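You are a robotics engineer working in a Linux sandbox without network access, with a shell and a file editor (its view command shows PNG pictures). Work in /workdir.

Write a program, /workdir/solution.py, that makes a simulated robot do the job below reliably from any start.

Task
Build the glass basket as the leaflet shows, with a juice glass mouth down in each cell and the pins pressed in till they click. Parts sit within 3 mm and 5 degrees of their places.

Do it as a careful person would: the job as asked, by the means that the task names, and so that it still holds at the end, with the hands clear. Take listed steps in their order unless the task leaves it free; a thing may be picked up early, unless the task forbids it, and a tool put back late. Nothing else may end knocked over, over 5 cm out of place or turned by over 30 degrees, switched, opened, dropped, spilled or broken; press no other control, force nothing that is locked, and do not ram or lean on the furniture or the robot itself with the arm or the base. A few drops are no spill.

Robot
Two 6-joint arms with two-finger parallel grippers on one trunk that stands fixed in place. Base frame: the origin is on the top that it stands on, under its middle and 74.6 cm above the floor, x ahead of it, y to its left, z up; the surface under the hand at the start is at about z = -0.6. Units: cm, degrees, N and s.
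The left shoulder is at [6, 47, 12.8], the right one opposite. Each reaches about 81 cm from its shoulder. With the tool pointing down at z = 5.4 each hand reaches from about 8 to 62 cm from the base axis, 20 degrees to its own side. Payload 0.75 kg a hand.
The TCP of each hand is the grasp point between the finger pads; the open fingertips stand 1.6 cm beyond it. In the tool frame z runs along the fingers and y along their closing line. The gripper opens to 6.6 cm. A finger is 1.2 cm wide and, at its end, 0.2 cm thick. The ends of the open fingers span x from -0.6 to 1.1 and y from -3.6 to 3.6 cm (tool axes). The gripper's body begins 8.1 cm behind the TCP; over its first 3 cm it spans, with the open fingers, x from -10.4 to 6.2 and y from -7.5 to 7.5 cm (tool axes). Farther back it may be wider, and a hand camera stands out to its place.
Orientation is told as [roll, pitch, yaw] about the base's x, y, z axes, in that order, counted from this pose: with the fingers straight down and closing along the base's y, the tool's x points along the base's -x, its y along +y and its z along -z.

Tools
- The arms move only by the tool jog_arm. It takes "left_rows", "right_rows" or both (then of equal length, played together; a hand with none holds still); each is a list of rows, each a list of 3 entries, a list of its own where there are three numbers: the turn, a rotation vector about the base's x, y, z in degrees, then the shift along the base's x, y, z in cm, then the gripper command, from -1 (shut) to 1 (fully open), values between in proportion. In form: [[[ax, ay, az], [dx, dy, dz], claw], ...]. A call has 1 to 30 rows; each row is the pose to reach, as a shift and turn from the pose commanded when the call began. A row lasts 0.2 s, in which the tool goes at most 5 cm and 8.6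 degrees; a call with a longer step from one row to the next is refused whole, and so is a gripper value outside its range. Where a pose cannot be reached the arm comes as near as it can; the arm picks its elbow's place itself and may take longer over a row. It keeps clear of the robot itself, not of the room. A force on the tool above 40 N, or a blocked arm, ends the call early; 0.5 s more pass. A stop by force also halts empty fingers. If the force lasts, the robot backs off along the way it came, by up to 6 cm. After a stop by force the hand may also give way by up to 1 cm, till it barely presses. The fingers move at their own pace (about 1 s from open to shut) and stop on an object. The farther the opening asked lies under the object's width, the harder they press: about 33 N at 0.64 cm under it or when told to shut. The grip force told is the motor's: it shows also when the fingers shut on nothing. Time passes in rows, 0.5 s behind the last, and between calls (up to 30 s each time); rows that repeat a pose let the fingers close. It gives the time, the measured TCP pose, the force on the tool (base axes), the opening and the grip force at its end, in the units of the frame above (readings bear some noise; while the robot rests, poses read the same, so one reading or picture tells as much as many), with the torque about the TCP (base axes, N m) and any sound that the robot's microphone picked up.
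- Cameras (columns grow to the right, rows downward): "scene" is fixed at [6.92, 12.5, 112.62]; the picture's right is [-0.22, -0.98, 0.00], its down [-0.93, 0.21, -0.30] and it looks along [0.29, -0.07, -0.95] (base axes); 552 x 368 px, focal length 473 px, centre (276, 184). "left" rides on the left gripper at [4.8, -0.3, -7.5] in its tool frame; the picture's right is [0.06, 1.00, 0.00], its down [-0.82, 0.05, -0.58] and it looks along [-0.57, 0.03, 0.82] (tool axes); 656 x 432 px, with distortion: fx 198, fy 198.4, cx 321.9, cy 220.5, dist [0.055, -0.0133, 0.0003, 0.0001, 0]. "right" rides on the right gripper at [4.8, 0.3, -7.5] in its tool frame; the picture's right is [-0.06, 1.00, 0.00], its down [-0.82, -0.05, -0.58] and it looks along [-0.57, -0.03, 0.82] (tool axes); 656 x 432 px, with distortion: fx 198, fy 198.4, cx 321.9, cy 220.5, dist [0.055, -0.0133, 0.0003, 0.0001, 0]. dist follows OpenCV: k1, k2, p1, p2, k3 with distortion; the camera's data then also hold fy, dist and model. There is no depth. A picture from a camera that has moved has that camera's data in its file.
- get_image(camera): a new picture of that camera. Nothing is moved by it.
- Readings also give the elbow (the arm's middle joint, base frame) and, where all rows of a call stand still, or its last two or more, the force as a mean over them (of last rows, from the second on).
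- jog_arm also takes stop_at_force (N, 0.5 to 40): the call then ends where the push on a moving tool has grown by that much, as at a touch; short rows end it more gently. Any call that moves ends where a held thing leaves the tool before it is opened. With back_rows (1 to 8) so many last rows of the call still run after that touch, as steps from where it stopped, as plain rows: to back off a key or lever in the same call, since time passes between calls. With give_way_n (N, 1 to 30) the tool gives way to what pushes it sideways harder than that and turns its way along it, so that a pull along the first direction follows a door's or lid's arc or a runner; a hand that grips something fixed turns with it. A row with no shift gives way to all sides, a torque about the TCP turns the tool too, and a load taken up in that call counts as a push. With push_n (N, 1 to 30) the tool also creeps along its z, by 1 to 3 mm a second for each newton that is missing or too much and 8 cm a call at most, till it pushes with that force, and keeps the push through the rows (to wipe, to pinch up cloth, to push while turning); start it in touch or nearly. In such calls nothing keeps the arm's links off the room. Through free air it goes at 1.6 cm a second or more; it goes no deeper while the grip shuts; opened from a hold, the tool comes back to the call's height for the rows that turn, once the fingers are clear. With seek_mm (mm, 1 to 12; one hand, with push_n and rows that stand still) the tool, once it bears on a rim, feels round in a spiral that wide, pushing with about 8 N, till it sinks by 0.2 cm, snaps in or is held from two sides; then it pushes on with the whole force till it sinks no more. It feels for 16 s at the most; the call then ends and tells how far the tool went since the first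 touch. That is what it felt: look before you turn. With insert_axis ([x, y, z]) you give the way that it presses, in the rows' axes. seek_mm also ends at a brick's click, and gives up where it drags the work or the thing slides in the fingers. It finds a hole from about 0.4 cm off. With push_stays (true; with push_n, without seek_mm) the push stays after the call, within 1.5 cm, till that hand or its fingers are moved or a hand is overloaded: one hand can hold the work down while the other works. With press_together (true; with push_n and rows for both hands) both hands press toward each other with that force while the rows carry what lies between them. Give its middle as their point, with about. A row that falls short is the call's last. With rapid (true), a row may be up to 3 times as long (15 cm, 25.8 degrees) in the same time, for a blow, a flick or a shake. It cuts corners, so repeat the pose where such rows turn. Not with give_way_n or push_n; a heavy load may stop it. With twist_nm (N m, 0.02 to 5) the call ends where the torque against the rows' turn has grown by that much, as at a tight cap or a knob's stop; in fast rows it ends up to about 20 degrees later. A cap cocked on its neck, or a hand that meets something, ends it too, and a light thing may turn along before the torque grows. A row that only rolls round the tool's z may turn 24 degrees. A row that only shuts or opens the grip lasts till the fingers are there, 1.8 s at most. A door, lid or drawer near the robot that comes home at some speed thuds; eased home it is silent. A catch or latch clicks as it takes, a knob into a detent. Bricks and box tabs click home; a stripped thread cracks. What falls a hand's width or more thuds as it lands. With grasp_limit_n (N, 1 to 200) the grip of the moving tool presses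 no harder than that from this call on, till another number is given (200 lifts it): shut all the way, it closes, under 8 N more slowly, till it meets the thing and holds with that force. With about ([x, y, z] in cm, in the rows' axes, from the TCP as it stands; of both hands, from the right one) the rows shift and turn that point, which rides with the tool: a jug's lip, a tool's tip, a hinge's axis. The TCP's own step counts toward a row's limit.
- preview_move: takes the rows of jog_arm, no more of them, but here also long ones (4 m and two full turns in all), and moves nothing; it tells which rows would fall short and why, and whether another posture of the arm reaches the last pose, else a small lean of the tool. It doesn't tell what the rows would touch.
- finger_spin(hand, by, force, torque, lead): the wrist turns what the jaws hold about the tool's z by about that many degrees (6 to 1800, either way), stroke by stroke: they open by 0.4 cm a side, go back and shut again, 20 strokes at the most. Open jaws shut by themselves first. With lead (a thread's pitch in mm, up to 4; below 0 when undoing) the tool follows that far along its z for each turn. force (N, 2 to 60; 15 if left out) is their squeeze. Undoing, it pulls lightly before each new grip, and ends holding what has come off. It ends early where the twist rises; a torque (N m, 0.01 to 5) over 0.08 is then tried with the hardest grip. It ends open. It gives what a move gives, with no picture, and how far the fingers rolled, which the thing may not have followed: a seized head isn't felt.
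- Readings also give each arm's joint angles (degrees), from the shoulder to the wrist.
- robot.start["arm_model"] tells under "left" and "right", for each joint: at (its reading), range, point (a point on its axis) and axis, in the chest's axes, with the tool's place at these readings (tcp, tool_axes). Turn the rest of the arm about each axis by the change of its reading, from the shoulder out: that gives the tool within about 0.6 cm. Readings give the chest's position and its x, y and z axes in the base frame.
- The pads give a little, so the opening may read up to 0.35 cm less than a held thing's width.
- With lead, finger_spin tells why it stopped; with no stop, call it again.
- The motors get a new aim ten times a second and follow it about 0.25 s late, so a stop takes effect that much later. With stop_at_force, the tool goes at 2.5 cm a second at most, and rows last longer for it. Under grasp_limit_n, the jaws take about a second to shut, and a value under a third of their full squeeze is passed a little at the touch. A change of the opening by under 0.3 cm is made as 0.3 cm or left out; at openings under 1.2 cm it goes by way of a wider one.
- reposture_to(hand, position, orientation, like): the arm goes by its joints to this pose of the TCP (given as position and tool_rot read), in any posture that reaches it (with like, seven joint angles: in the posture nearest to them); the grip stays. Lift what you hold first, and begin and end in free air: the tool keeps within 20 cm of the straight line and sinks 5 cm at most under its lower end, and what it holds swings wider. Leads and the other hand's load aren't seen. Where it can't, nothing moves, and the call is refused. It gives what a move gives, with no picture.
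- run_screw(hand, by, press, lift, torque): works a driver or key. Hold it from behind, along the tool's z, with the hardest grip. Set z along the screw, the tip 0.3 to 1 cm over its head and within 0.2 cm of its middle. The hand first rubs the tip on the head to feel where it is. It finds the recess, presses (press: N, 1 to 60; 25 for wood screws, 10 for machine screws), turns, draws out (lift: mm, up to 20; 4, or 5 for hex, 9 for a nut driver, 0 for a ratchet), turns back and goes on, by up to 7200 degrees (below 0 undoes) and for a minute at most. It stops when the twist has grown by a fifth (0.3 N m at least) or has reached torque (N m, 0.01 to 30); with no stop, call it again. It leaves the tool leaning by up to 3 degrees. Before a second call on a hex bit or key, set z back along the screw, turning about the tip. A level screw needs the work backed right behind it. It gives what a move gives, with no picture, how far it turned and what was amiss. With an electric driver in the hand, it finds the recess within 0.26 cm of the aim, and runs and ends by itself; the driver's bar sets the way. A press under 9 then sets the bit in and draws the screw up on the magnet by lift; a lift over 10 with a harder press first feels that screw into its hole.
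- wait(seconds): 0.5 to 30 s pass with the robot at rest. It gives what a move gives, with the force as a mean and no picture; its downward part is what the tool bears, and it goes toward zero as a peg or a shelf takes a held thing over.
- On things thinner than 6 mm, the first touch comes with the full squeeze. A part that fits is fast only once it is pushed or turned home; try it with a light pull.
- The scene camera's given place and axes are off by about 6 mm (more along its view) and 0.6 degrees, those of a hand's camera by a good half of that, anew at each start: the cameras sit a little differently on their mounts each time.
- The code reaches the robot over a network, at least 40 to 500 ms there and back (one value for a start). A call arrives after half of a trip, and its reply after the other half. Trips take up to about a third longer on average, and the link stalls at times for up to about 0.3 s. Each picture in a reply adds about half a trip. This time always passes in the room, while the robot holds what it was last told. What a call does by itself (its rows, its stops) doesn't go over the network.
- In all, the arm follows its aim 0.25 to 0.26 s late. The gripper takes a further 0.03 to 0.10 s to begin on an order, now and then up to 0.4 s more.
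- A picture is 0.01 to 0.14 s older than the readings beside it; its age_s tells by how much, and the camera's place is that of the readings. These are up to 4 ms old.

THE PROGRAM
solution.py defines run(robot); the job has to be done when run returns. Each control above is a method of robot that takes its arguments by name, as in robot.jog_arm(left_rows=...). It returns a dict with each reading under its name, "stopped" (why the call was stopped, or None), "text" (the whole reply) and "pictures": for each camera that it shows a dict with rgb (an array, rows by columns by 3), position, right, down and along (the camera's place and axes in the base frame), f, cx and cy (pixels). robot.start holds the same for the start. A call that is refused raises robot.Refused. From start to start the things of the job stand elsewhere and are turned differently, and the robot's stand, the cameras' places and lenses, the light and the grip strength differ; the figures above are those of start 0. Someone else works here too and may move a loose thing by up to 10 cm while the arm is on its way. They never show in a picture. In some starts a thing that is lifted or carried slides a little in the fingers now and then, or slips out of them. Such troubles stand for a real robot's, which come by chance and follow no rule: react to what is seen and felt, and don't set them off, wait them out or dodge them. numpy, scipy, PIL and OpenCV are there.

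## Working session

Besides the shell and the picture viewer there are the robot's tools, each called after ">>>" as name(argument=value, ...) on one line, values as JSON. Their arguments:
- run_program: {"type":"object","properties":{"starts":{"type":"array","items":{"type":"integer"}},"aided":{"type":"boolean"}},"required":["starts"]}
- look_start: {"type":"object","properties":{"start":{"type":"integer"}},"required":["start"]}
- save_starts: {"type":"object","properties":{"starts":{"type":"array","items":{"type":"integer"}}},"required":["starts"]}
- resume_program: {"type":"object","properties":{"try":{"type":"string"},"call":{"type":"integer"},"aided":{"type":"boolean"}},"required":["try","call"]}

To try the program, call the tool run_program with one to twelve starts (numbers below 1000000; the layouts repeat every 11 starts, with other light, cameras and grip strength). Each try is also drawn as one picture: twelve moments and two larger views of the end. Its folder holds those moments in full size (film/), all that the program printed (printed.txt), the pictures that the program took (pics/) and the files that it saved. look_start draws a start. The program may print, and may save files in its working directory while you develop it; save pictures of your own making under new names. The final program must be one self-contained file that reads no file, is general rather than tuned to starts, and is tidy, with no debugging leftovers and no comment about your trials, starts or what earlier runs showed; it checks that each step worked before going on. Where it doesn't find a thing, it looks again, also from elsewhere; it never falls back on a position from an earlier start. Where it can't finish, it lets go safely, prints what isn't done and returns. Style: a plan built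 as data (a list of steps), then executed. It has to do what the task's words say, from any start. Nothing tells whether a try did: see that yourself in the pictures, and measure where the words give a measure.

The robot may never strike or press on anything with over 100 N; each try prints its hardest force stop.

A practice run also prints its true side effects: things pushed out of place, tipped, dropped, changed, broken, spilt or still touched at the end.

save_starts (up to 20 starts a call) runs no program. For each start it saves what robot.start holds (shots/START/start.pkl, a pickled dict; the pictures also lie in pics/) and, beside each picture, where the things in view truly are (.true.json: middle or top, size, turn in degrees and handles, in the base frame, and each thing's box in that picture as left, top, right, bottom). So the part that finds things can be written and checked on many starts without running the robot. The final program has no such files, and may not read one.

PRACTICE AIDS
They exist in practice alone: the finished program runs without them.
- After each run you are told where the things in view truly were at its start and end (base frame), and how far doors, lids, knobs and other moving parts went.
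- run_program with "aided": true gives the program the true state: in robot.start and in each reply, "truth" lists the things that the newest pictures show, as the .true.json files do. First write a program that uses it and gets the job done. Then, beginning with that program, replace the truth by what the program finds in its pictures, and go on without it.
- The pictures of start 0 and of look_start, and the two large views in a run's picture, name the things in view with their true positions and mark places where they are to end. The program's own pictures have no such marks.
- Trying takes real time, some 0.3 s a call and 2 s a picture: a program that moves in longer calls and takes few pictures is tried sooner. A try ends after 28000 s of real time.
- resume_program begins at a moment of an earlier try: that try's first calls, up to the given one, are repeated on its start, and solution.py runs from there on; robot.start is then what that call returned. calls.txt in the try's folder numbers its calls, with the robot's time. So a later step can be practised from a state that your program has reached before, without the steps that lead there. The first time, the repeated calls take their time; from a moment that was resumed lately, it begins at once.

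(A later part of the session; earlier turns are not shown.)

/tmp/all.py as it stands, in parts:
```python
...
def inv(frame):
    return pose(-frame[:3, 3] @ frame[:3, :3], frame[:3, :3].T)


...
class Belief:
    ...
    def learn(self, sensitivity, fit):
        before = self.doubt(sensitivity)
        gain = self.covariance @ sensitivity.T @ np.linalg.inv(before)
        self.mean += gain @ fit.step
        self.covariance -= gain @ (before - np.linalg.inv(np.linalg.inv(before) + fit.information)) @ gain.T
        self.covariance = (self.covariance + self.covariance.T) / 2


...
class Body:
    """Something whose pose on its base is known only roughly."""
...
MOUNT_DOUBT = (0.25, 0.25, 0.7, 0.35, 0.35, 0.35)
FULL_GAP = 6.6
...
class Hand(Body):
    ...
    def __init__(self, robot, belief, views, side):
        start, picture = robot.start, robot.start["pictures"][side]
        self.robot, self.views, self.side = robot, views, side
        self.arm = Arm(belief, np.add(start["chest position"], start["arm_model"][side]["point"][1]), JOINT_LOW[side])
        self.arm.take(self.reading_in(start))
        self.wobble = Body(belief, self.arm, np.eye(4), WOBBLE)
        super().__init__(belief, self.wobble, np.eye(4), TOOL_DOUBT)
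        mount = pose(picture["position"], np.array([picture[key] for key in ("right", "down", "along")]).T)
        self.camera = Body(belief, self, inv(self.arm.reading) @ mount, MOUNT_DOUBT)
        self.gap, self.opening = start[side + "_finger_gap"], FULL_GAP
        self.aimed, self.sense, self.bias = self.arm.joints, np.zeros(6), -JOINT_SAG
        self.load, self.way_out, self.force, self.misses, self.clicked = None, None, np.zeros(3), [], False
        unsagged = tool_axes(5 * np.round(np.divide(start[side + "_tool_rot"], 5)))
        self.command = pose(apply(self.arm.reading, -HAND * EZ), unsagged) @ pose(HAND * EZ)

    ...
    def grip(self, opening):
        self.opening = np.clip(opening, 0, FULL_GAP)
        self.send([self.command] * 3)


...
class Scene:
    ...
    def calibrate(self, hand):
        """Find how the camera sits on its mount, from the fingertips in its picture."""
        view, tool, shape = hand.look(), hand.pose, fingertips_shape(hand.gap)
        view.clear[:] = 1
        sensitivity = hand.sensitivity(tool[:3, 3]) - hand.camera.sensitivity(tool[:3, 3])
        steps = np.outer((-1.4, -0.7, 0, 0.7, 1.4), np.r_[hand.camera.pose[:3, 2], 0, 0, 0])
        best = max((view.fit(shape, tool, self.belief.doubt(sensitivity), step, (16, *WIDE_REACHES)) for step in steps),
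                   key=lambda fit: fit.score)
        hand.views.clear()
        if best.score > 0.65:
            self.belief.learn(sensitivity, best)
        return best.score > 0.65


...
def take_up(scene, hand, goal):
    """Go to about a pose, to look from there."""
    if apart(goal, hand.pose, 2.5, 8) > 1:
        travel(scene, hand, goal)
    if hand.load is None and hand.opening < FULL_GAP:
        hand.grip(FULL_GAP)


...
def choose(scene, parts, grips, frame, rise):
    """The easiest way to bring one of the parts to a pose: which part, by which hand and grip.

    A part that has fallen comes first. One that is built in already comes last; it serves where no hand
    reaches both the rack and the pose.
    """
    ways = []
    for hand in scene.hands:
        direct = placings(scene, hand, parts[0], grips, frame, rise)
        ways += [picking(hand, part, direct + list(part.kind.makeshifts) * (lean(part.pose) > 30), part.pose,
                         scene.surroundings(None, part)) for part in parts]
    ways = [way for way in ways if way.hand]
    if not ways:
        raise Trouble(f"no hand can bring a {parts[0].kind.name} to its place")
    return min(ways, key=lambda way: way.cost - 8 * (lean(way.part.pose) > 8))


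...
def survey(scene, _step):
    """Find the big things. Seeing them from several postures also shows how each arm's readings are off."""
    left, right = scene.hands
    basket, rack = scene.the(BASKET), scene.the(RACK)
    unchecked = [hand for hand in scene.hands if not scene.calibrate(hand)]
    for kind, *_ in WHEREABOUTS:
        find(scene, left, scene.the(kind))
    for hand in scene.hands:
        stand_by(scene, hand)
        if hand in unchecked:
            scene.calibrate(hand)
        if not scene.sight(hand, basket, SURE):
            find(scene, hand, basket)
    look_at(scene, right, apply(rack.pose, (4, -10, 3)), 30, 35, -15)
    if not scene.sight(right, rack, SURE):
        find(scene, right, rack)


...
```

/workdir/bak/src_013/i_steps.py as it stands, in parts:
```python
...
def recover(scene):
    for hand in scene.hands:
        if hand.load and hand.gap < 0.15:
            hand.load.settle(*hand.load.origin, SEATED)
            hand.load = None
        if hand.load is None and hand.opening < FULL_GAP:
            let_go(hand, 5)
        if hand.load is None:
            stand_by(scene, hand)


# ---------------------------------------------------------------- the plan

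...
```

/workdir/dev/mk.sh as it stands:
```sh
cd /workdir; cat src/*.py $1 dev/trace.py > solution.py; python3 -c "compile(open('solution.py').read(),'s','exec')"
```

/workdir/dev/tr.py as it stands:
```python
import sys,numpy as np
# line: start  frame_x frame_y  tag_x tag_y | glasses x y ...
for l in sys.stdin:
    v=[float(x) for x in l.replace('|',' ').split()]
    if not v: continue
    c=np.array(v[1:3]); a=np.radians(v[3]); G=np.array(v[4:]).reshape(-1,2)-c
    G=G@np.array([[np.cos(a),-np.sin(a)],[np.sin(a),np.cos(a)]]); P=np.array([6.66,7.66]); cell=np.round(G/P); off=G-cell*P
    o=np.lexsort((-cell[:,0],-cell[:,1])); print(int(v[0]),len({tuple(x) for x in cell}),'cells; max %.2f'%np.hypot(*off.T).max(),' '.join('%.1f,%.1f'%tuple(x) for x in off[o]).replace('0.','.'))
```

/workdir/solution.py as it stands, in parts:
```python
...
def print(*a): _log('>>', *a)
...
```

```bash
cd /workdir && cat > /tmp/e.py <<'EOF'
import sys; sys.path.insert(0,'dev'); from ed import *
sub('g','''        """Find how the camera sits on its mount, from the fingertips in its picture."""
''','''        """Find how the camera sits on its mount, from the first picture that shows the fingertips well."""
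        if hand.calibrated:
            return
''')
sub('g','''        if best.score > 0.65:
            self.belief.learn(sensitivity, best)
        return best.score > 0.65
''','''        if best.score > 0.65:
            self.belief.learn(sensitivity, best)
            hand.calibrated = True
''')
sub('f','''        self.camera = Body(belief, self, inv(self.arm.reading) @ mount, MOUNT_DOUBT)
''','''        self.camera, self.calibrated = Body(belief, self, inv(self.arm.reading) @ mount, MOUNT_DOUBT), False
''')
sub('h','''    if hand.load is None and hand.opening < FULL_GAP:
        hand.grip(FULL_GAP)
''','''    if hand.load is None:
        if hand.opening < FULL_GAP:
            hand.grip(FULL_GAP)
        scene.calibrate(hand)
''')
sub('i','''    unchecked = [hand for hand in scene.hands if not scene.calibrate(hand)]
''','''    for hand in scene.hands:
        scene.calibrate(hand)
''')
sub('i','''        if hand in unchecked:
            scene.calibrate(hand)
''','')
EOF
python3 /tmp/e.py; cat src/*.py > /tmp/all.py; python3 dev/unused.py; awk 'length>120' /tmp/all.py; sh dev/mk.sh
```

```text
unused def run
Counter({110: 56, 120: 5})
```

>>> run_program(starts=[59,147])

```text
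start 59: the program ran to its end; ended at 1381 s after 879 calls; force stops 0; side effects: none; picture: runs/034_start59/film.png
truly, at the start (base frame, cm): 
truly, at the end (base frame, cm): glass basket middle [34.0, 6.7, 3.3], turned -85.0 degrees; long divider middle [37.8, 7.0, 3.2], turned -85.0 degrees; short divider middle [34.1, 10.6, 3.2], turned 5.0 degrees; long divider middle [31.0, 6.4, 3.2], turned -85.0 degrees; short divider middle [34.7, 2.9, 3.2], turned 5.0 degrees; juice glass middle [40.3, 14.9, 5.0], turned -48.0 degrees; juice glass middle [27.1, 13.9, 5.0], turned -86.0 degrees; juice glass middle [33.7, 14.5, 5.0], turned -92.0 degrees; juice glass middle [41.1, 7.2, 5.0], turned 62.0 degrees; juice glass middle [34.8, -1.0, 5.0], turned 102.0 degrees; juice glass middle [28.4, -1.5, 5.0], turned 101.0 degrees; juice glass middle [34.3, 6.7, 5.0], turned 102.0 degrees; juice glass middle [27.8, 6.1, 5.0], turned 99.0 degrees; juice glass middle [41.6, -0.5, 5.0], turned 102.0 degrees; basket extender middle [34.4, 6.7, 8.5], turned -85.0 degrees; basket tag middle [22.7, 5.8, 4.3], turned -85.0 degrees
built 25 / 25 troubles 3 477 stopped in row 5 (right hand): the held thing left the tool; the commanded pose is now

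start 147: the program ran to its end; ended at 1255 s after 817 calls; force stops 0; side effects: none; picture: runs/034_start147/film.png
truly, at the start (base frame, cm): 
truly, at the end (base frame, cm): glass basket middle [34.0, 6.7, 3.4], turned -86.0 degrees; long divider middle [37.7, 7.0, 3.3], turned -85.0 degrees; short divider middle [34.1, 10.5, 3.3], turned 4.0 degrees; long divider middle [31.0, 6.5, 3.3], turned -85.0 degrees; short divider middle [34.6, 2.9, 3.3], turned 4.0 degrees; juice glass middle [40.5, 14.9, 5.1], turned -49.0 degrees; juice glass middle [27.0, 13.8, 5.1], turned -78.0 degrees; juice glass middle [33.7, 14.3, 5.1], turned -92.0 degrees; juice glass middle [40.9, 7.4, 5.1], turned 56.0 degrees; juice glass middle [34.8, -0.8, 5.1], turned 102.0 degrees; juice glass middle [28.3, -1.3, 5.1], turned 102.0 degrees; juice glass middle [34.2, 6.6, 5.1], turned 102.0 degrees; juice glass middle [27.9, 6.2, 5.1], turned 87.0 degrees; juice glass middle [41.5, -0.3, 5.1], turned 101.0 degrees; basket extender middle [34.4, 6.7, 8.6], turned -86.0 degrees; basket tag middle [22.5, 5.7, 4.4], turned -86.0 degrees
built 25 / 25 troubles 0
```

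```bash
cd /workdir && python3 dev/tr.py <<'EOF'
59 34.4 6.7 5 40.3 14.9 27.1 13.9 33.7 14.5 41.1 7.2 34.8 -1.0 28.4 -1.5 34.3 6.7 27.8 6.1 41.6 -0.5
147 34.4 6.7 4.4 40.5 14.9 27.0 13.8 33.7 14.3 40.9 7.4 34.8 -0.8 28.3 -1.3 34.2 6.6 27.9 6.2 41.5 -0.3
EOF
for d in runs/034*; do echo -n "$d: "; grep -E '\+\+ (centre|placed glass)' $d/log.txt | sed -E 's/^[0-9]+ \+\+ centre/>/; s/^[0-9]+ \+\+ placed glass \[([^ ]+) ([^ ]+) .*/(\1,\2)/' | tr -d '\n'; echo; grep -E "calibrate" $d/log.txt | head -2; grep -E ">> " $d/log.txt | cut -c1-200| head; done; tail -2 runs/034_start59/log.txt | cut -c1-250
```

```text
59 9 cells; max 0.28 -.1,-.0 -.0,.2 .0,.1 .1,-.1 -.1,.0 .0,-.0 -.1,-.1 -.3,-.0 -.0,.0
147 9 cells; max 0.24 .1,.0 -.1,-.0 -.2,-.0 -.1,.2 -.2,-.1 .1,.0 -.1,.1 -.2,.2 -.0,.2
runs/034_start147: (.13,-.01)(-.22,.03)>(-.04,-.07)(-.15,-.06)(-.08,.13)(.24,.13)>(-.09,-.14)(.14,.01)(.12,.25)>(-.05,.13)(-.06,.11)(.05,.17)
1 calibrate left None [-.46 -.18 .17 .09 -1.48 -.09]
2 calibrate right None [-.03 -.46 -.17 .18 -.17 .17]
817 >> The basket is built.
runs/034_start59: (-.08,.05)(-.03,.13)(-.26,.13)>(-.01,.13)(-.08,.34)>(.03,-.09)(.04,.46)>(-.02,-.05)(.02,.05)(.06,-.25)>(-.01,-.06)(-.12,0)(.02,-.02)
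1 calibrate left None [-.27 -.03 -.31 -.13 -.63 -.24]
2 calibrate right None [-0 -.1 -.1 .45 .18 .42]
266 >> Trouble with 'stand a glass mouth down in the front left cell': stopped in row 6 (right hand): the held thing left the tool; the commanded pose is now the measured one
280 >> hunted glass [.91 .91 .91 .91 .91 .91 .9 .46] at [22.8 -23.9 .36] z [-0 -0 -1] x [-.63 -.78 0]
289 >> Trouble with 'stand a glass mouth down in the front left cell': stopped in row 1 (right hand): the held thing left the tool; the commanded pose is now the measured one
303 >> hunted glass [.94 .93 .93 .93 .93 .93 .93 .47] at [22.8 -24 .4] z [0 -0 -1] x [.05 -1 0]
477 >> Trouble with 'stand a glass mouth down in the front centre cell': stopped in row 5 (right hand): the held thing left the tool; the commanded pose is now the measured one
493 >> hunted glass [.91 .91 .91 .91 .9 .9 .89 .47] at [40.2 -26.5 9.46] z [-0 -.01 1] x [.6 .8 .01]
879 >> The basket is built.
879 >> The basket is built.
879 cal [.89 -.15 -.04 -1.06 1.89 1.36 .07 .07 .03 -.16] [.67 -.12 -.14 -.53 -.41 1.96 -.04 .11 -.17 .04] table -0.18690303109905254 cpu 222.124580298
```

```bash
cd /workdir && cat src/c_parts.py src/j_hunt.py
```

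```text
# ---------------------------------------------------------------- parts
# A part's origin is the middle of its top as it stands in the finished basket,
# with x pointing away from the tag's pocket. The rack's origin is on the table.

INNER = np.array([9.8, 11.3, 0.0])
POST = np.array([10.6, 12.1, 0.0])
GROOVE = np.array([3.33, 3.83, 0.0])
SIDES = ((EX, EY), (-EX, EY), (EY, EX), (-EY, EX))
WALL, FLOOR, BASKET_HEIGHT, FRAME_HEIGHT, TAB_LENGTH = 0.5, -6.4, 7.0, 4.1, 0.85
DIVIDER_HEIGHT, DIVIDER_THICKNESS = 5.6, 0.4
GLASS_HEIGHT, GLASS_BASE, GLASS_MOUTH, TRAY_FLOOR = 9.1, 2.34, 2.74, 0.45
PIN_HEIGHT, PIN_HEAD, HEAD_RADIUS, SHAFT_RADIUS = 7.1, 1.4, 0.99, 0.31
TAG_HEIGHT, TAG_HALF, TAG_THICKNESS, TAG_WORD = 5.4, 2.18, 0.6, 1.55
POCKET = np.array([-11.9, 0.0, -5.1])
RACK_FLOOR, RACK_PITCH, PIN_PITCH, PIN_PROUD = 0.8, 3.0, 5.0, 3.7
PIN_BLOCK = np.array([4.47, -17.5, 3.97])
TAG_STAND = np.array([3.49, -26.18, RACK_FLOOR])


def walls_shape(colour, height, slot_rows=()):
    shape = Shape(colour)
    shape.panel(0 * EZ, INNER * EX, INNER * EY, EZ, "rim", 0.4, hole=True)
    for out, along in SIDES:
        inside, outside, half = out * INNER, out * (INNER + WALL), along * INNER
        shape.edge(outside - 0.97 * half, outside + 0.97 * half, EZ, out, "rim", 0.4)
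        shape.block(inside - half - height * EZ, outside + half)
        for share in np.arange(10) - 4.5:
            for top, bottom in slot_rows:
                middle = share * along * (0.1733 * INNER + 0.116) + (top + bottom) / 2 * EZ
                for face, normal in ((outside, out), (inside, -out)):
                    shape.panel(face + middle, 0.25 * along, (top - bottom) / 2 * EZ, normal, "slot", 0.8, hole=True)
    for a, b in CORNERS:
        top = POST * (a, b, 0)
        shape.circle(top, 1.1, EZ, "post", 24)
        shape.circle(top, 0.36, EZ, "post", 12, hole=True)
        shape.round_block(top - height * EZ, 1.1, height)
    return shape


def basket_shape():
    shape = walls_shape("grey", BASKET_HEIGHT, ((-1.14, -2.68), (-3.33, -5.42)))
    for x in (np.arange(14) - 6.5) * 1.3:
        for y in (np.arange(16) - 7.5) * 1.3:
            shape.panel(np.array([x, y, FLOOR]), 0.425 * EX, 0.425 * EY, EZ, "grid", 1, hole=True)
    for out, along in SIDES:
        for middle in (out * INNER + along * GROOVE, out * INNER - along * GROOVE):
            shape.block(middle - 0.6 * along + FLOOR * EZ, middle + 0.6 * along - 0.55 * out - 0.5 * EZ)
    shape.block((-12.4, -2.55, -5.45), (-10.3, 2.55, -2.8))
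    return shape


def frame_shape():
    shape = walls_shape("green", FRAME_HEIGHT)
    foot = -FRAME_HEIGHT * EZ
    shape.panel(foot, INNER * EX, INNER * EY, -EZ, "rim", 0.4, hole=True)
    for out, along in SIDES:
        outside, half = out * (INNER + WALL), 0.97 * along * INNER
        shape.edge(foot + outside - half, foot + outside + half, -EZ, out, "rim", 0.4)
        for middle in (outside + 6.6 * along, outside - 6.6 * along):
            tip = middle + 0.47 * out + foot - TAB_LENGTH * EZ
            shape.block(middle - 0.9 * along - 3.06 * EZ, tip + 0.9 * along)
            shape.edge(tip - 0.9 * along, tip + 0.9 * along, -EZ, out, "rim")
    for a, b in CORNERS:
        shape.circle(foot + POST * (a, b, 0), 1.1, -EZ, "post", 24)
        shape.mantle(foot + POST * (a, b, 0), 1.1, FRAME_HEIGHT, 1.1)
    return shape


def slab_shape(colour, half, height, thickness, chamfer, notches=()):
    """An upright plate with chamfered corners, and notches in its top edge."""
    shape = Shape(colour)
    end = [(half - chamfer, -height), (half, chamfer - height), (half, -chamfer), (half - chamfer, 0)]
    shape.plate(end + list(notches) + [(-y, z) for y, z in end[::-1]], thickness, spacing=0.35)
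    shape.block((-thickness / 2, -half, chamfer - height), (thickness / 2, half, -chamfer))
    shape.block((-thickness / 2, chamfer - half, -height), (thickness / 2, half - chamfer, 0))
    return shape


def divider_shape(colour, half, slot):
    middle = -DIVIDER_HEIGHT / 2
    notch = ((0.68, 0), (0.28, -0.68), (0.28, middle), (-0.28, middle), (-0.28, -0.68), (-0.68, 0))
    shape = slab_shape(colour, half, DIVIDER_HEIGHT, DIVIDER_THICKNESS, 0.48,
                       [(at + y, z) for at in (slot, -slot) for y, z in notch])
    for cell in np.array([-1, 0, 1]) * (2 * half + 0.2) / 3:
        for y in (cell - 1.4, cell, cell + 1.4):
            window = [(y + 0.3 * a, middle + 1.4 * b) for a, b in CORNERS]
            shape.plate(window, DIVIDER_THICKNESS, "slot", 0.9, hole=True)
    return shape


def glass_shape():
    shape = Shape("glass")
    mouth = -GLASS_HEIGHT * EZ
    shape.circle(0 * EZ, GLASS_BASE, EZ, "base", 36)
    shape.circle(mouth, GLASS_MOUTH, -EZ, "mouth", 36)
    shape.mantle(mouth, GLASS_MOUTH, GLASS_HEIGHT, GLASS_BASE, 36)
    shape.round_block(mouth, GLASS_BASE, GLASS_HEIGHT)
    shape.round_block(mouth, (GLASS_BASE + GLASS_MOUTH) / 2, 0.45 * GLASS_HEIGHT)
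    return shape


def pin_shape():
    shape = Shape("red")
    tip = (0.25 - PIN_HEIGHT) * EZ
    shape.circle(0 * EZ, HEAD_RADIUS - 0.13, EZ)
    shape.circle(-PIN_HEAD * EZ, HEAD_RADIUS, -EZ)
    shape.circle(tip, SHAFT_RADIUS, -EZ, count=20)
    shape.mantle(-PIN_HEAD * EZ, HEAD_RADIUS, PIN_HEAD - 0.15, HEAD_RADIUS, spacing=0.3)
    shape.mantle(tip, SHAFT_RADIUS, -PIN_HEAD - tip[2], SHAFT_RADIUS, spacing=0.3)
    shape.round_block(-PIN_HEAD * EZ, HEAD_RADIUS - 0.05, PIN_HEAD - 0.1)
    return shape.block((-0.2, -0.2, -PIN_HEIGHT), (0.2, 0.2, -PIN_HEAD))


def rack_shape():
    shape = Shape("white")
    shape.panel(np.array([4.4, -8.98, RACK_FLOOR]), 6.0 * EX, 20.92 * EY, EZ, "plate", 1)
    for x in np.arange(4) * RACK_PITCH:
        for a, b in CORNERS:
            shape.block((x + 0.3 * a, 5.22 * b, RACK_FLOOR), (x + 0.76 * a, 6.78 * b, 3.56))
    shape.colour = "grey"
    shape.box(PIN_BLOCK + (4, 4, 0), PIN_BLOCK - (4, 4, PIN_BLOCK[2] - RACK_FLOOR))
    shape.block(TAG_STAND - (0.7, 1.5, 0), TAG_STAND + (0.7, 1.5, 1.5))
    return shape


def fingertips_shape(gap):
    shape = Shape("dark")
    for side in (1, -1):
        near, far = np.array([[0.86, side * gap / 2, 1.6], [-0.09, side * gap / 2, 1.6]])
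        back, slope = near + 0.22 * side * EY, np.array([0.226, 0.36 * side, -1])
        shape.edge(near, far, -side * EY, EZ, f"tip {side}", 0.12)
        shape.edge(far, far - (0.672, 0, 4), -side * EY, (-1, 0, 0.168), f"pad {side}", 0.15)
        shape.edge(back + 0.3 * slope, back + 3 * slope, (1, 0, 0.226), (0, side, 0.36), f"back {side}", 0.12)
    return shape


def leaflet_shape():
    sheet, half = Shape("paper"), 21.2
    sheet.edge(-half * EY, half * EY, -EX, 9 * EX - EZ, "foot", 0.4)
    for side in (EY, -EY):
        sheet.edge(half * side, half * side + 10 * EZ, -EX, 9 * EX + side, "side", 0.25)
    sheet.block((0, -half, 0), (1.5, half, 32))
    return Shape().add(sheet, pose(0.2 * EZ, rot(25 * EY)))


@cache
def gripper_shape(gap):
    shape = Shape()
    for side in (1, -1):
        for start, end in pairwise((0, 0.7, 1.4, 2.2, 3.0, 4.0, 5.4)):
            back = (start + end) / 2
            shape.block((-0.09 - 0.168 * back, side * gap / 2, 1.6 - end),
                        (0.86 + 0.226 * back, side * (gap / 2 + 0.22 + 0.36 * back), 1.6 - start))
        shape.block((-2.4, side * gap / 2, -8), (3.3, side * (gap / 2 + 3), -4.5))
    for corner, opposite in (((-2.8, -7.7, -10.7), (3.3, 7.7, -7.8)), ((3, -1.7, -10), (6.4, 1.7, -7.2)),
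                             ((-11.5, -2.5, -14.5), (-3, 2.5, -9.5)), ((-3.3, -3.3, -22.5), (3.3, 3.3, -10.5))):
        shape.block(corner, opposite)
    return shape


FOREARM_SHAPE = Shape().block((-2.5, -3, -28), (2.5, 3, 2.5))
BENCH_SHAPE = (Shape().block((-10, -70, -5), (85, 70, -0.1))  # the table top, and the robot's trunk on it
               .block((-5.5, -5.5, 0), (5.5, 5.5, 6)).block((-8, -3.5, 6), (3.5, 3.5, 13))
               .block((-20, -3.5, 13), (1, 3.5, 50)))


# ---------------------------------------------------------------- finding a part that has fallen

HUES = {"red": (0, 11), "orange": (22, 11), "yellow": (48, 13), "green": (135, 22),
        "blue": (215, 18), "glass": (175, 28)}
FALLEN = np.array([0.2, 0.2, 0.2, 1.5, 1.5, 1.5])
Still = namedtuple("Still", "pose")


def thinned(values, most):
    return values[np.random.default_rng(0).permutation(len(values))[:most]]


class Trace:
    """The patches of a part's colour in one picture, leaving out the parts of its kind that are accounted for."""

    def __init__(self, scene, hand, part):
        self.view = view = copy(hand.look())
        view.camera = Still(hand.camera.pose)
        colour, blind = part.kind.shape.colours[0], (view.clear == 0).astype(np.uint8)
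        for thing in scene.all(part.kind):
            if thing is not part:
                hull = cv2.convexHull(view.pixels(apply(thing.pose, thing.kind.shape.points)).astype(np.int32))
                cv2.polylines(cv2.fillConvexPoly(blind, hull, 1), [hull], True, 1, 8)
        hue, depth, value = np.moveaxis(cv2.cvtColor(view.rgb, cv2.COLOR_RGB2HSV), -1, 0)
        vivid = (view.map("tint") > 0.18) & (depth < 0.4) if colour == "glass" else (depth > 0.35) & (value > 25)
        patches = vivid & (np.abs(wrap(hue - HUES[colour][0])) < HUES[colour][1]) & (blind == 0)
        patches = cv2.medianBlur(patches.astype(np.uint8), 3)
        self.labels = cv2.connectedComponents(patches)[1]
        self.away = cv2.distanceTransform(1 - (patches | blind), cv2.DIST_L2, 3)
        self.border = patches > cv2.erode(patches, None)
        self.outline = np.zeros((0, 2), np.float32)

    def labels_at(self, points):
        column, row = np.clip(self.view.pixels(points) + 1.5, 0, np.add(self.labels.shape[::-1], 1)).astype(int).T
        return np.pad(self.labels, 1)[row, column]

    def keep(self, points):
        """Take the patches on which these points lie to be the part's."""
        own = self.border & np.isin(self.labels, self.labels_at(points))
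        self.outline = thinned(np.argwhere(own)[:, ::-1], 50).astype(np.float32)

    def misfit(self, clouds):
        """For each cloud of points, how far it lies off the patches, and their outline off it."""
        pixels = self.view.pixels(clouds).astype(np.float32)
        squares = ((pixels ** 2).sum(2, keepdims=True) - 2 * pixels @ self.outline.T).min(1)
        squares += (self.outline ** 2).sum(1)
        return np.log1p(sample(self.away, pixels) ** 2 / 4).mean(1) + np.log1p(np.abs(squares) / 9).sum(1) / 50


def likely_poses(traces, shape, spots, floor):
    """Poses in which a shape covers its patches: the best of many that touch the spots, bettered by chance steps."""
    chance, middle = np.random.default_rng(0), shape.points.mean(0)
    points = thinned(shape.points, 200) - middle

    def misfit(places, axes):
        clouds = points @ axes.transpose(0, 2, 1) + places[:, None]
        return sum(trace.misfit(clouds) for trace in traces) + np.maximum(floor - clouds[..., 2].min(1), 0) / 2

    def bettered(place, turn):
        for size in np.geomspace(1, 0.03, 24):
            steps = size * chance.normal(size=(48, 6)) * (chance.random((48, 6)) < 0.6) * np.linspace(0, 1, 48)[:, None]
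            places, axes = place + 2.5 * steps[:, :3], Rotation.from_rotvec(0.5 * steps[:, 3:]).as_matrix() @ turn
            misfits = misfit(places, axes)
            place, turn = places[misfits.argmin()], axes[misfits.argmin()]
        return misfits.min(), pose(place, turn) @ pose(-middle)

    found = []
    for _ in range(20):
        axes = Rotation.from_quat(chance.normal(size=(400, 4))).as_matrix()
        places = chance.choice(spots, 400) - (axes @ chance.choice(points, 400)[..., None])[..., 0]
        places[::2] = spots.mean(0)
        best = misfit(places, axes).argmin()
        found.append(bettered(places[best], axes[best]))
    return [frame for _, frame in sorted(found, key=lambda entry: entry[0])[:6]]


def lettering(view, frame):
    """How much darker the tag is where its word should be than at its other end."""
    rows = [[(0, y, -depth) for y in np.linspace(-1.5, 1.5, 20)] for depth in (TAG_WORD, TAG_HEIGHT - TAG_WORD)]
    pixels = view.pixels(apply(frame, rows))
    word, blank = sample(view.map("orange"), pixels).mean(1)
    return np.clip(blank - word, -0.2, 0.2) * sample(view.clear, pixels).min()


def polished(scene, hand, part, views, frame):
    """Draw a pose onto the edges in several pictures. Returns how well it meets them, and the pose."""
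    covariance = np.diag(3 * FALLEN) ** 2
    for reaches in (WIDE_REACHES[1:], CLOSE_REACHES):
        merits = []
        for view in views:
            fit = view.fit(scene.model(hand, part, frame), frame, covariance, np.zeros(6), reaches)
            frame = fit.pose
            covariance = np.linalg.inv(np.linalg.inv(covariance) + fit.information) + np.diag(WOBBLE) ** 2
            merits.append(fit.score * min(1, fit.count / 25) + (lettering(view, frame) if part.kind is TAG else 0))
    return np.mean(sorted(merits)[1:]) + 0.02 * frame[2, 2], frame


def hunt(scene, part):
    """Find a part round where it was last seen, however it lies, by its colour in pictures from several sides."""
    hand = scene.left if part.lost[1] > 0 else scene.right
    kind, floor = part.kind, scene.table.pose[2, 3]
    stand_by(scene, scene.other(hand))
    for distance, swing in ((24, 35), (32, -25)):
        traces, middle = [], np.r_[part.lost[:2], floor + 3]
        for tilt, turn in ((25, -swing), (0, 0), (40, 0), (25, swing)):
            look_at(scene, hand, middle, distance + 8 * (kind is FRAME), tilt, turn)
            refresh(scene, scene.the(RACK), hand)
            traces.append(Trace(scene, hand, part))
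        spots = np.mgrid[-22:22:0.4, -22:22:0.4, -2.8:13:0.4].reshape(3, -1).T + middle
        spots = spots[sum(trace.labels_at(spots) > 0 for trace in traces) > 1]
        for trace in traces:
            spots = thinned(spots, 30000)
            spots = spots[sample(trace.away, trace.view.pixels(spots)) < 3] if len(spots) else spots
        if len(spots) < 5:
            continue
        for trace in traces:
            trace.keep(spots)
        guesses = [frame @ flip for frame in likely_poses(traces, kind.shape, spots, floor)
                   for flip in (np.eye(4), overturned(kind.height))]
        merit, frame = max((polished(scene, hand, part, [trace.view for trace in traces], guess)
                            for guess in guesses + [part.pose]), key=lambda entry: entry[0])
        if merit > FAIR:
            if kind.turns is ROUND:
                frame = frame @ flat(0, 0, 0, bearing(frame[2]))
            part.put(scene.table, frame, FALLEN)
            part.lost = None
            return
    raise Trouble(f"the {kind.name} is not to be found")
```

```bash
cd /workdir && rm -rf bak/src_035 && cp -r src bak/src_035 && cat src/*.py > solution.py && python3 -c "
import ast,solution;print(len(solution.PLAN),[s.label for s in solution.PLAN])" && grep -nE "open\(|pickle|_log|import " solution.py; wc -l solution.py
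```

```text
25 ['find the parts', 'set in the rear long divider', 'set in the front long divider', 'set in the left short divider', 'set in the right short divider', 'stand a glass mouth down in the rear left cell', 'stand a glass mouth down in the middle left cell', 'stand a glass mouth down in the front left cell', 'stand a glass mouth down in the rear centre cell', 'stand a glass mouth down in the middle centre cell', 'stand a glass mouth down in the front centre cell', 'stand a glass mouth down in the rear right cell', 'stand a glass mouth down in the middle right cell', 'stand a glass mouth down in the front right cell', 'put on the frame', 'set in the rear right pin', 'set in the front right pin', 'set in the rear left pin', 'set in the front left pin', 'press home the rear right pin', 'press home the front right pin', 'press home the rear left pin', 'press home the front left pin', 'slide the tag into its pocket', 'take the hands clear']
8:import math
9:from collections import Counter, namedtuple
10:from contextlib import suppress
11:from copy import copy
12:from functools import cache
13:from itertools import product
15:import cv2
16:import numpy as np
17:from scipy.linalg import block_diag
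18:from scipy.spatial.transform import Rotation
1852 solution.py
```

>>> run_program(starts=[66,67,68,69,70,71,72,73,74,75,76])

```text
start 66: the program ran to its end; ended at 1301 s after 817 calls; force stops 0; side effects: none; picture: runs/035_start66/film.png
truly, at the start (base frame, cm): 
truly, at the end (base frame, cm): glass basket middle [32.0, -0.4, 3.1], turned -94.0 degrees; long divider middle [35.8, -0.7, 3.0], turned -94.0 degrees; short divider middle [32.8, 3.3, 3.0], turned 176.0 degrees; long divider middle [29.1, -0.2, 3.0], turned -94.0 degrees; short divider middle [32.2, -4.3, 3.0], turned 176.0 degrees; juice glass middle [32.8, 7.3, 4.8], turned -84.0 degrees; juice glass middle [39.6, 6.5, 4.8], turned -83.0 degrees; juice glass middle [26.3, 7.7, 4.8], turned -128.0 degrees; juice glass middle [39.1, -0.8, 4.8], turned 75.0 degrees; juice glass middle [25.9, 0.1, 4.8], turned 90.0 degrees; juice glass middle [32.5, -0.3, 4.8], turned 135.0 degrees; juice glass middle [25.2, -7.6, 4.8], turned 105.0 degrees; juice glass middle [31.9, -8.0, 4.8], turned 120.0 degrees; juice glass middle [38.4, -8.7, 4.8], turned 103.0 degrees; basket extender middle [32.4, -0.4, 8.3], turned -94.0 degrees; basket tag middle [20.6, 0.3, 4.1], turned -94.0 degrees
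The basket is built.

start 67: the program ran to its end; ended at 1575 s after 775 calls; force stops 0; side effects: none; picture: runs/035_start67/film.png
truly, at the start (base frame, cm): 
truly, at the end (base frame, cm): glass basket middle [33.7, 5.5, 3.5], turned -80.0 degrees; long divider middle [37.4, 6.2, 3.4], turned -80.0 degrees; short divider middle [33.4, 9.4, 3.4], turned 10.0 degrees; long divider middle [30.8, 5.0, 3.4], turned -80.0 degrees; short divider middle [34.8, 1.8, 3.4], turned 10.0 degrees; juice glass middle [26.1, 11.9, 5.2], turned -78.0 degrees; juice glass middle [32.8, 13.2, 5.2], turned -125.0 degrees; juice glass middle [39.4, 14.3, 5.2], turned -92.0 degrees; juice glass middle [27.5, 4.4, 5.2], turned 112.0 degrees; juice glass middle [35.5, -2.0, 5.2], turned 127.0 degrees; juice glass middle [28.9, -3.2, 5.2], turned 126.0 degrees; juice glass middle [40.6, 6.7, 5.2], turned 125.0 degrees; juice glass middle [34.1, 5.7, 5.2], turned 142.0 degrees; juice glass middle [41.9, -0.6, 5.2], turned 141.0 degrees; basket extender middle [34.1, 5.6, 8.7], turned -80.0 degrees; basket tag middle [22.5, 3.6, 4.5], turned -80.0 degrees
Trouble with 'stand a glass mouth down in the middle left cell': the glass is not where it was
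The basket is built.

start 68: the program ran to its end; ended at 1208 s after 820 calls; force stops 0; side effects: none; picture: runs/035_start68/film.png
truly, at the start (base frame, cm): 
truly, at the end (base frame, cm): glass basket middle [33.4, -2.0, 2.8], turned -99.0 degrees; long divider middle [37.1, -2.6, 2.7], turned -99.0 degrees; short divider middle [34.5, 1.7, 2.7], turned 171.0 degrees; long divider middle [30.5, -1.6, 2.7], turned -99.0 degrees; short divider middle [33.3, -5.9, 2.7], turned 171.0 degrees; juice glass middle [41.5, 4.6, 4.5], turned -68.0 degrees; juice glass middle [34.9, 5.4, 4.5], turned -98.0 degrees; juice glass middle [28.4, 6.5, 4.5], turned -128.0 degrees; juice glass middle [40.5, -3.2, 4.5], turned 65.0 degrees; juice glass middle [33.9, -2.1, 4.5], turned 110.0 degrees; juice glass middle [26.0, -8.4, 4.5], turned 110.0 degrees; juice glass middle [27.3, -1.1, 4.5], turned 80.0 degrees; juice glass middle [32.7, -9.5, 4.5], turned 110.0 degrees; juice glass middle [39.1, -10.6, 4.5], turned 110.0 degrees; basket extender middle [33.8, -2.1, 8.0], turned -99.0 degrees; basket tag middle [22.1, -0.3, 3.8], turned -99.0 degrees
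The basket is built.

start 69: the program ran to its end; ended at 1306 s after 814 calls; force stops 0; side effects: none; picture: runs/035_start69/film.png
truly, at the start (base frame, cm): 
truly, at the end (base frame, cm): glass basket middle [27.8, 7.9, 2.6], turned -92.0 degrees; long divider middle [31.5, 7.8, 2.5], turned -92.0 degrees; short divider middle [28.4, 11.8, 2.5], turned -2.0 degrees; long divider middle [24.8, 8.0, 2.5], turned -92.0 degrees; short divider middle [28.0, 4.0, 2.5], turned -2.0 degrees; juice glass middle [35.0, 15.2, 4.3], turned -48.0 degrees; juice glass middle [28.4, 15.6, 4.3], turned -74.0 degrees; juice glass middle [21.8, 15.8, 4.3], turned -77.0 degrees; juice glass middle [21.5, 8.3, 4.3], turned 73.0 degrees; juice glass middle [27.9, 0.1, 4.3], turned 117.0 degrees; juice glass middle [21.1, 0.4, 4.3], turned 87.0 degrees; juice glass middle [34.8, 7.5, 4.3], turned 103.0 degrees; juice glass middle [34.6, -0.1, 4.3], turned 87.0 degrees; juice glass middle [28.2, 7.8, 4.3], turned 118.0 degrees; basket extender middle [28.2, 7.9, 7.8], turned -92.0 degrees; basket tag middle [16.3, 8.4, 3.6], turned -92.0 degrees
The basket is built.

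start 70: the program ran to its end; ended at 1470 s after 805 calls; force stops 0; side effects: none; picture: runs/035_start70/film.png
truly, at the start (base frame, cm): 
truly, at the end (base frame, cm): glass basket middle [24.1, 7.1, 2.9], turned -85.0 degrees; long divider middle [27.8, 7.4, 2.8], turned -85.0 degrees; short divider middle [24.2, 10.9, 2.8], turned 5.0 degrees; long divider middle [21.1, 6.8, 2.8], turned -85.0 degrees; short divider middle [24.7, 3.3, 2.8], turned 5.0 degrees; juice glass middle [30.4, 15.5, 4.6], turned -36.0 degrees; juice glass middle [23.9, 14.8, 4.6], turned -62.0 degrees; juice glass middle [17.1, 14.2, 4.6], turned -58.0 degrees; juice glass middle [24.4, 7.3, 4.6], turned 87.0 degrees; juice glass middle [25.1, -0.5, 4.6], turned 87.0 degrees; juice glass middle [18.4, -1.0, 4.6], turned 87.0 degrees; juice glass middle [31.1, 7.6, 4.6], turned 87.0 degrees; juice glass middle [17.7, 6.4, 4.6], turned 87.0 degrees; juice glass middle [31.7, 0.1, 4.6], turned 86.0 degrees; basket extender middle [24.5, 7.1, 8.1], turned -85.0 degrees; basket tag middle [12.7, 6.1, 3.9], turned -85.0 degrees
The basket is built.

start 71: the program ran to its end; ended at 1646 s after 829 calls; force stops 0; side effects: none; picture: runs/035_start71/film.png
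truly, at the start (base frame, cm): 
truly, at the end (base frame, cm): glass basket middle [29.2, -1.1, 2.8], turned -91.0 degrees; long divider middle [32.9, -1.2, 2.7], turned -91.0 degrees; short divider middle [29.6, 2.8, 2.7], turned 179.0 degrees; long divider middle [26.2, -1.1, 2.7], turned -91.0 degrees; short divider middle [29.5, -5.0, 2.7], turned -1.0 degrees; juice glass middle [36.4, 6.4, 4.5], turned -64.0 degrees; juice glass middle [29.7, 6.5, 4.5], turned -108.0 degrees; juice glass middle [23.2, 6.7, 4.5], turned -110.0 degrees; juice glass middle [29.6, -1.1, 4.5], turned 106.0 degrees; juice glass middle [35.9, -8.9, 4.5], turned 107.0 degrees; juice glass middle [22.7, -8.7, 4.5], turned 122.0 degrees; juice glass middle [29.3, -8.8, 4.5], turned 107.0 degrees; juice glass middle [22.9, -1.0, 4.5], turned 107.0 degrees; juice glass middle [36.0, -1.2, 4.5], turned 107.0 degrees; basket extender middle [29.6, -1.2, 8.0], turned -91.0 degrees; basket tag middle [17.7, -0.8, 3.8], turned -91.0 degrees
The basket is built.

start 72: the program ran to its end; ended at 1531 s after 812 calls; force stops 0; side effects: none; picture: runs/035_start72/film.png
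truly, at the start (base frame, cm): 
truly, at the end (base frame, cm): glass basket middle [30.3, 2.6, 3.0], turned -84.0 degrees; long divider middle [34.0, 3.0, 2.9], turned -84.0 degrees; short divider middle [30.3, 6.6, 2.9], turned 6.0 degrees; long divider middle [27.3, 2.3, 2.9], turned -84.0 degrees; short divider middle [31.1, -1.2, 2.9], turned 6.0 degrees; juice glass middle [36.4, 11.0, 4.7], turned -71.0 degrees; juice glass middle [29.7, 10.3, 4.7], turned -100.0 degrees; juice glass middle [23.1, 9.7, 4.7], turned -114.0 degrees; juice glass middle [38.2, -4.2, 4.7], turned 99.0 degrees; juice glass middle [24.3, 1.9, 4.7], turned 100.0 degrees; juice glass middle [31.6, -4.8, 4.7], turned 126.0 degrees; juice glass middle [37.4, 3.4, 4.7], turned 99.0 degrees; juice glass middle [25.0, -5.6, 4.7], turned 114.0 degrees; juice glass middle [30.7, 2.7, 4.7], turned 144.0 degrees; basket extender middle [30.7, 2.7, 8.2], turned 96.0 degrees; basket tag middle [18.9, 1.5, 4.0], turned -84.0 degrees
Trouble with 'stand a glass mouth down in the rear right cell': stopped in row 6 (right hand): the held thing left the tool; the commanded pose is now the measured one
The basket is built.

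start 73: the program ran to its end; ended at 1263 s after 772 calls; force stops 0; side effects: none; picture: runs/035_start73/film.png
truly, at the start (base frame, cm): 
truly, at the end (base frame, cm): glass basket middle [32.3, 5.7, 2.7], turned -103.0 degrees; long divider middle [35.9, 4.9, 2.6], turned -103.0 degrees; short divider middle [33.5, 9.4, 2.6], turned -13.0 degrees; long divider middle [29.4, 6.3, 2.6], turned -103.0 degrees; short divider middle [31.8, 1.9, 2.6], turned 168.0 degrees; juice glass middle [40.8, 11.6, 4.4], turned -76.0 degrees; juice glass middle [34.3, 13.0, 4.4], turned -81.0 degrees; juice glass middle [28.0, 14.4, 4.4], turned -106.0 degrees; juice glass middle [37.5, -3.3, 4.4], turned 51.0 degrees; juice glass middle [32.7, 5.6, 4.4], turned 110.0 degrees; juice glass middle [24.5, -0.5, 4.4], turned 95.0 degrees; juice glass middle [39.2, 4.3, 4.4], turned 95.0 degrees; juice glass middle [26.2, 7.1, 4.4], turned 95.0 degrees; juice glass middle [31.1, -1.8, 4.4], turned 109.0 degrees; basket extender middle [32.7, 5.6, 7.9], turned -103.0 degrees; basket tag middle [21.2, 8.2, 3.7], turned -102.0 degrees
The basket is built.

start 74: the program ran to its end; ended at 1446 s after 814 calls; force stops 0; side effects: none; picture: runs/035_start74/film.png
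truly, at the start (base frame, cm): 
truly, at the end (base frame, cm): glass basket middle [28.4, 5.3, 2.6], turned -90.0 degrees; long divider middle [32.1, 5.3, 2.5], turned -90.0 degrees; short divider middle [28.7, 9.1, 2.5], turned -180.0 degrees; long divider middle [25.4, 5.3, 2.5], turned -90.0 degrees; short divider middle [28.8, 1.4, 2.5], turned 0.0 degrees; juice glass middle [35.3, 13.0, 4.3], turned -62.0 degrees; juice glass middle [28.7, 12.9, 4.3], turned -107.0 degrees; juice glass middle [22.0, 13.0, 4.3], turned -106.0 degrees; juice glass middle [22.1, 5.3, 4.3], turned 92.0 degrees; juice glass middle [22.1, -2.4, 4.3], turned 91.0 degrees; juice glass middle [35.3, -2.4, 4.3], turned 93.0 degrees; juice glass middle [35.4, 5.3, 4.3], turned 106.0 degrees; juice glass middle [28.7, 5.2, 4.3], turned 122.0 degrees; juice glass middle [28.9, -2.3, 4.3], turned 137.0 degrees; basket extender middle [28.8, 5.3, 7.8], turned -90.0 degrees; basket tag middle [17.0, 5.3, 3.6], turned -90.0 degrees
The basket is built.

start 75: the program ran to its end; ended at 1337 s after 791 calls; force stops 0; side effects: none; picture: runs/035_start75/film.png
truly, at the start (base frame, cm): 
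truly, at the end (base frame, cm): glass basket middle [33.1, 6.3, 3.2], turned -98.0 degrees; long divider middle [36.8, 5.8, 3.1], turned -98.0 degrees; short divider middle [34.0, 10.0, 3.1], turned -9.0 degrees; long divider middle [30.2, 6.8, 3.1], turned -98.0 degrees; short divider middle [33.0, 2.5, 3.1], turned 172.0 degrees; juice glass middle [41.1, 12.9, 4.9], turned -48.0 degrees; juice glass middle [34.7, 13.8, 4.9], turned -74.0 degrees; juice glass middle [28.0, 14.9, 4.9], turned -72.0 degrees; juice glass middle [40.1, 5.2, 4.9], turned 154.0 degrees; juice glass middle [32.2, -1.3, 4.9], turned 91.0 degrees; juice glass middle [25.9, -0.4, 4.9], turned 76.0 degrees; juice glass middle [33.6, 6.2, 4.9], turned 106.0 degrees; juice glass middle [39.0, -2.2, 4.9], turned 61.0 degrees; juice glass middle [26.9, 7.3, 4.9], turned 90.0 degrees; basket extender middle [33.5, 6.3, 8.4], turned -98.0 degrees; basket tag middle [21.8, 8.1, 4.2], turned -98.0 degrees
The basket is built.

start 76: the program ran to its end; ended at 1323 s after 780 calls; force stops 0; side effects: none; picture: runs/035_start76/film.png
truly, at the start (base frame, cm): 
truly, at the end (base frame, cm): glass basket middle [33.7, 3.6, 3.2], turned -88.0 degrees; long divider middle [37.4, 3.7, 3.1], turned -88.0 degrees; short divider middle [34.0, 7.5, 3.1], turned -178.0 degrees; long divider middle [30.7, 3.5, 3.1], turned -88.0 degrees; short divider middle [34.2, -0.2, 3.1], turned 2.0 degrees; juice glass middle [40.4, 11.6, 4.9], turned -55.0 degrees; juice glass middle [33.9, 11.3, 4.9], turned -100.0 degrees; juice glass middle [27.0, 11.1, 4.9], turned -100.0 degrees; juice glass middle [27.4, 3.4, 4.9], turned 90.0 degrees; juice glass middle [27.6, -4.2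, 4.9], turned 100.0 degrees; juice glass middle [34.5, -4.1, 4.9], turned 119.0 degrees; juice glass middle [40.5, 3.8, 4.9], turned 75.0 degrees; juice glass middle [34.2, 3.6, 4.9], turned 119.0 degrees; juice glass middle [41.1, -3.8, 4.9], turned 105.0 degrees; basket extender middle [34.1, 3.6, 8.4], turned -88.0 degrees; basket tag middle [22.3, 3.1, 4.2], turned -88.0 degrees
The basket is built.
```

```bash
cd /workdir && cat > dev/truth035.txt <<'EOF'
66 32.4 -0.4 -4 32.8 7.3 39.6 6.5 26.3 7.7 39.1 -0.8 25.9 0.1 32.5 -0.3 25.2 -7.6 31.9 -8.0 38.4 -8.7
67 34.1 5.6 10 26.1 11.9 32.8 13.2 39.4 14.3 27.5 4.4 35.5 -2.0 28.9 -3.2 40.6 6.7 34.1 5.7 41.9 -0.6
68 33.8 -2.1 -9 41.5 4.6 34.9 5.4 28.4 6.5 40.5 -3.2 33.9 -2.1 26.0 -8.4 27.3 -1.1 32.7 -9.5 39.1 -10.6
69 28.2 7.9 -2 35.0 15.2 28.4 15.6 21.8 15.8 21.5 8.3 27.9 0.1 21.1 0.4 34.8 7.5 34.6 -0.1 28.2 7.8
70 24.5 7.1 5 30.4 15.5 23.9 14.8 17.1 14.2 24.4 7.3 25.1 -0.5 18.4 -1.0 31.1 7.6 17.7 6.4 31.7 0.1
71 29.6 -1.2 -1 36.4 6.4 29.7 6.5 23.2 6.7 29.6 -1.1 35.9 -8.9 22.7 -8.7 29.3 -8.8 22.9 -1.0 36.0 -1.2
72 30.7 2.7 6 36.4 11.0 29.7 10.3 23.1 9.7 38.2 -4.2 24.3 1.9 31.6 -4.8 37.4 3.4 25.0 -5.6 30.7 2.7
73 32.7 5.6 -13 40.8 11.6 34.3 13.0 28.0 14.4 37.5 -3.3 32.7 5.6 24.5 -0.5 39.2 4.3 26.2 7.1 31.1 -1.8
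74 28.8 5.3 0 35.3 13.0 28.7 12.9 22.0 13.0 22.1 5.3 22.1 -2.4 35.3 -2.4 35.4 5.3 28.7 5.2 28.9 -2.3
75 33.5 6.3 -8 41.1 12.9 34.7 13.8 28.0 14.9 40.1 5.2 32.2 -1.3 25.9 -0.4 33.6 6.2 39.0 -2.2 26.9 7.3
76 34.1 3.6 2 40.4 11.6 33.9 11.3 27.0 11.1 27.4 3.4 27.6 -4.2 34.5 -4.1 40.5 3.8 34.2 3.6 41.1 -3.8
EOF
python3 dev/tr.py < dev/truth035.txt; ls runs/035_start66/film; python3 -c "
import cv2;print(cv2.imread('runs/035_start66/film.png').shape)"
```

```text
66 9 cells; max 0.28 .0,-.3 -.1,.0 .0,-.0 .1,.1 .1,.1 .1,.0 -.1,-.2 .0,.0 -.0,-.0
67 9 cells; max 0.21 .1,-.0 .0,.1 -.1,-.1 -.1,-.0 .0,.1 -.0,-.0 -.1,.2 .1,-.1 .0,-.1
68 9 cells; max 0.23 -.1,.2 -.1,-.1 -.0,-.0 .1,-.0 .1,.0 .1,-.0 -.1,.1 .1,.2 -.1,.2
69 9 cells; max 0.19 -.1,-.1 -.1,.0 -.0,.0 -.1,-.2 .0,-.1 -.0,.2 .0,-.1 -.0,-.1 -.2,-.1
70 9 cells; max 0.22 -.1,.2 .1,.1 -.1,.1 -.0,-.1 -.1,.2 -.2,-.1 -.1,.1 -.1,.0 -.1,.1
71 9 cells; max 0.28 .0,.1 -.0,.0 .1,.1 -.3,.1 -.0,.1 -.0,.1 -.2,.1 -.2,.1 -.1,.0
72 9 cells; max 0.25 -.1,-.0 -.2,.0 -.2,.1 .1,-.0 .0,.0 .2,-.1 .1,.0 .1,.1 .1,.0
73 9 cells; max 0.20 -.1,.0 -.1,-.1 .1,-.1 -.0,.2 .0,.0 -.0,-.0 .0,.1 .1,.1 .0,-.1
74 9 cells; max 0.16 -.2,.0 -.1,-.1 -.1,.0 -.1,.0 -.1,-.1 -.0,.0 -.2,-.0 .1,.1 -.0,-.0
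75 9 cells; max 0.23 -.1,-.1 .1,-.1 .0,.1 .0,-.2 .1,-.1 -.0,.1 -.0,.0 -.2,-.0 .1,-.0
76 9 cells; max 0.26 -.1,.1 .1,.0 -.2,.1 -.3,-.0 .1,-.0 -.0,.0 .1,.0 .1,-.0 -.1,.1
00_0s.png
01_49s.png
02_82s.png
03_139s.png
04_200s.png
05_320s.png
06_450s.png
07_650s.png
08_763s.png
09_940s.png
10_1099s.png
11_1301s.png
(1000, 1280, 3)
```

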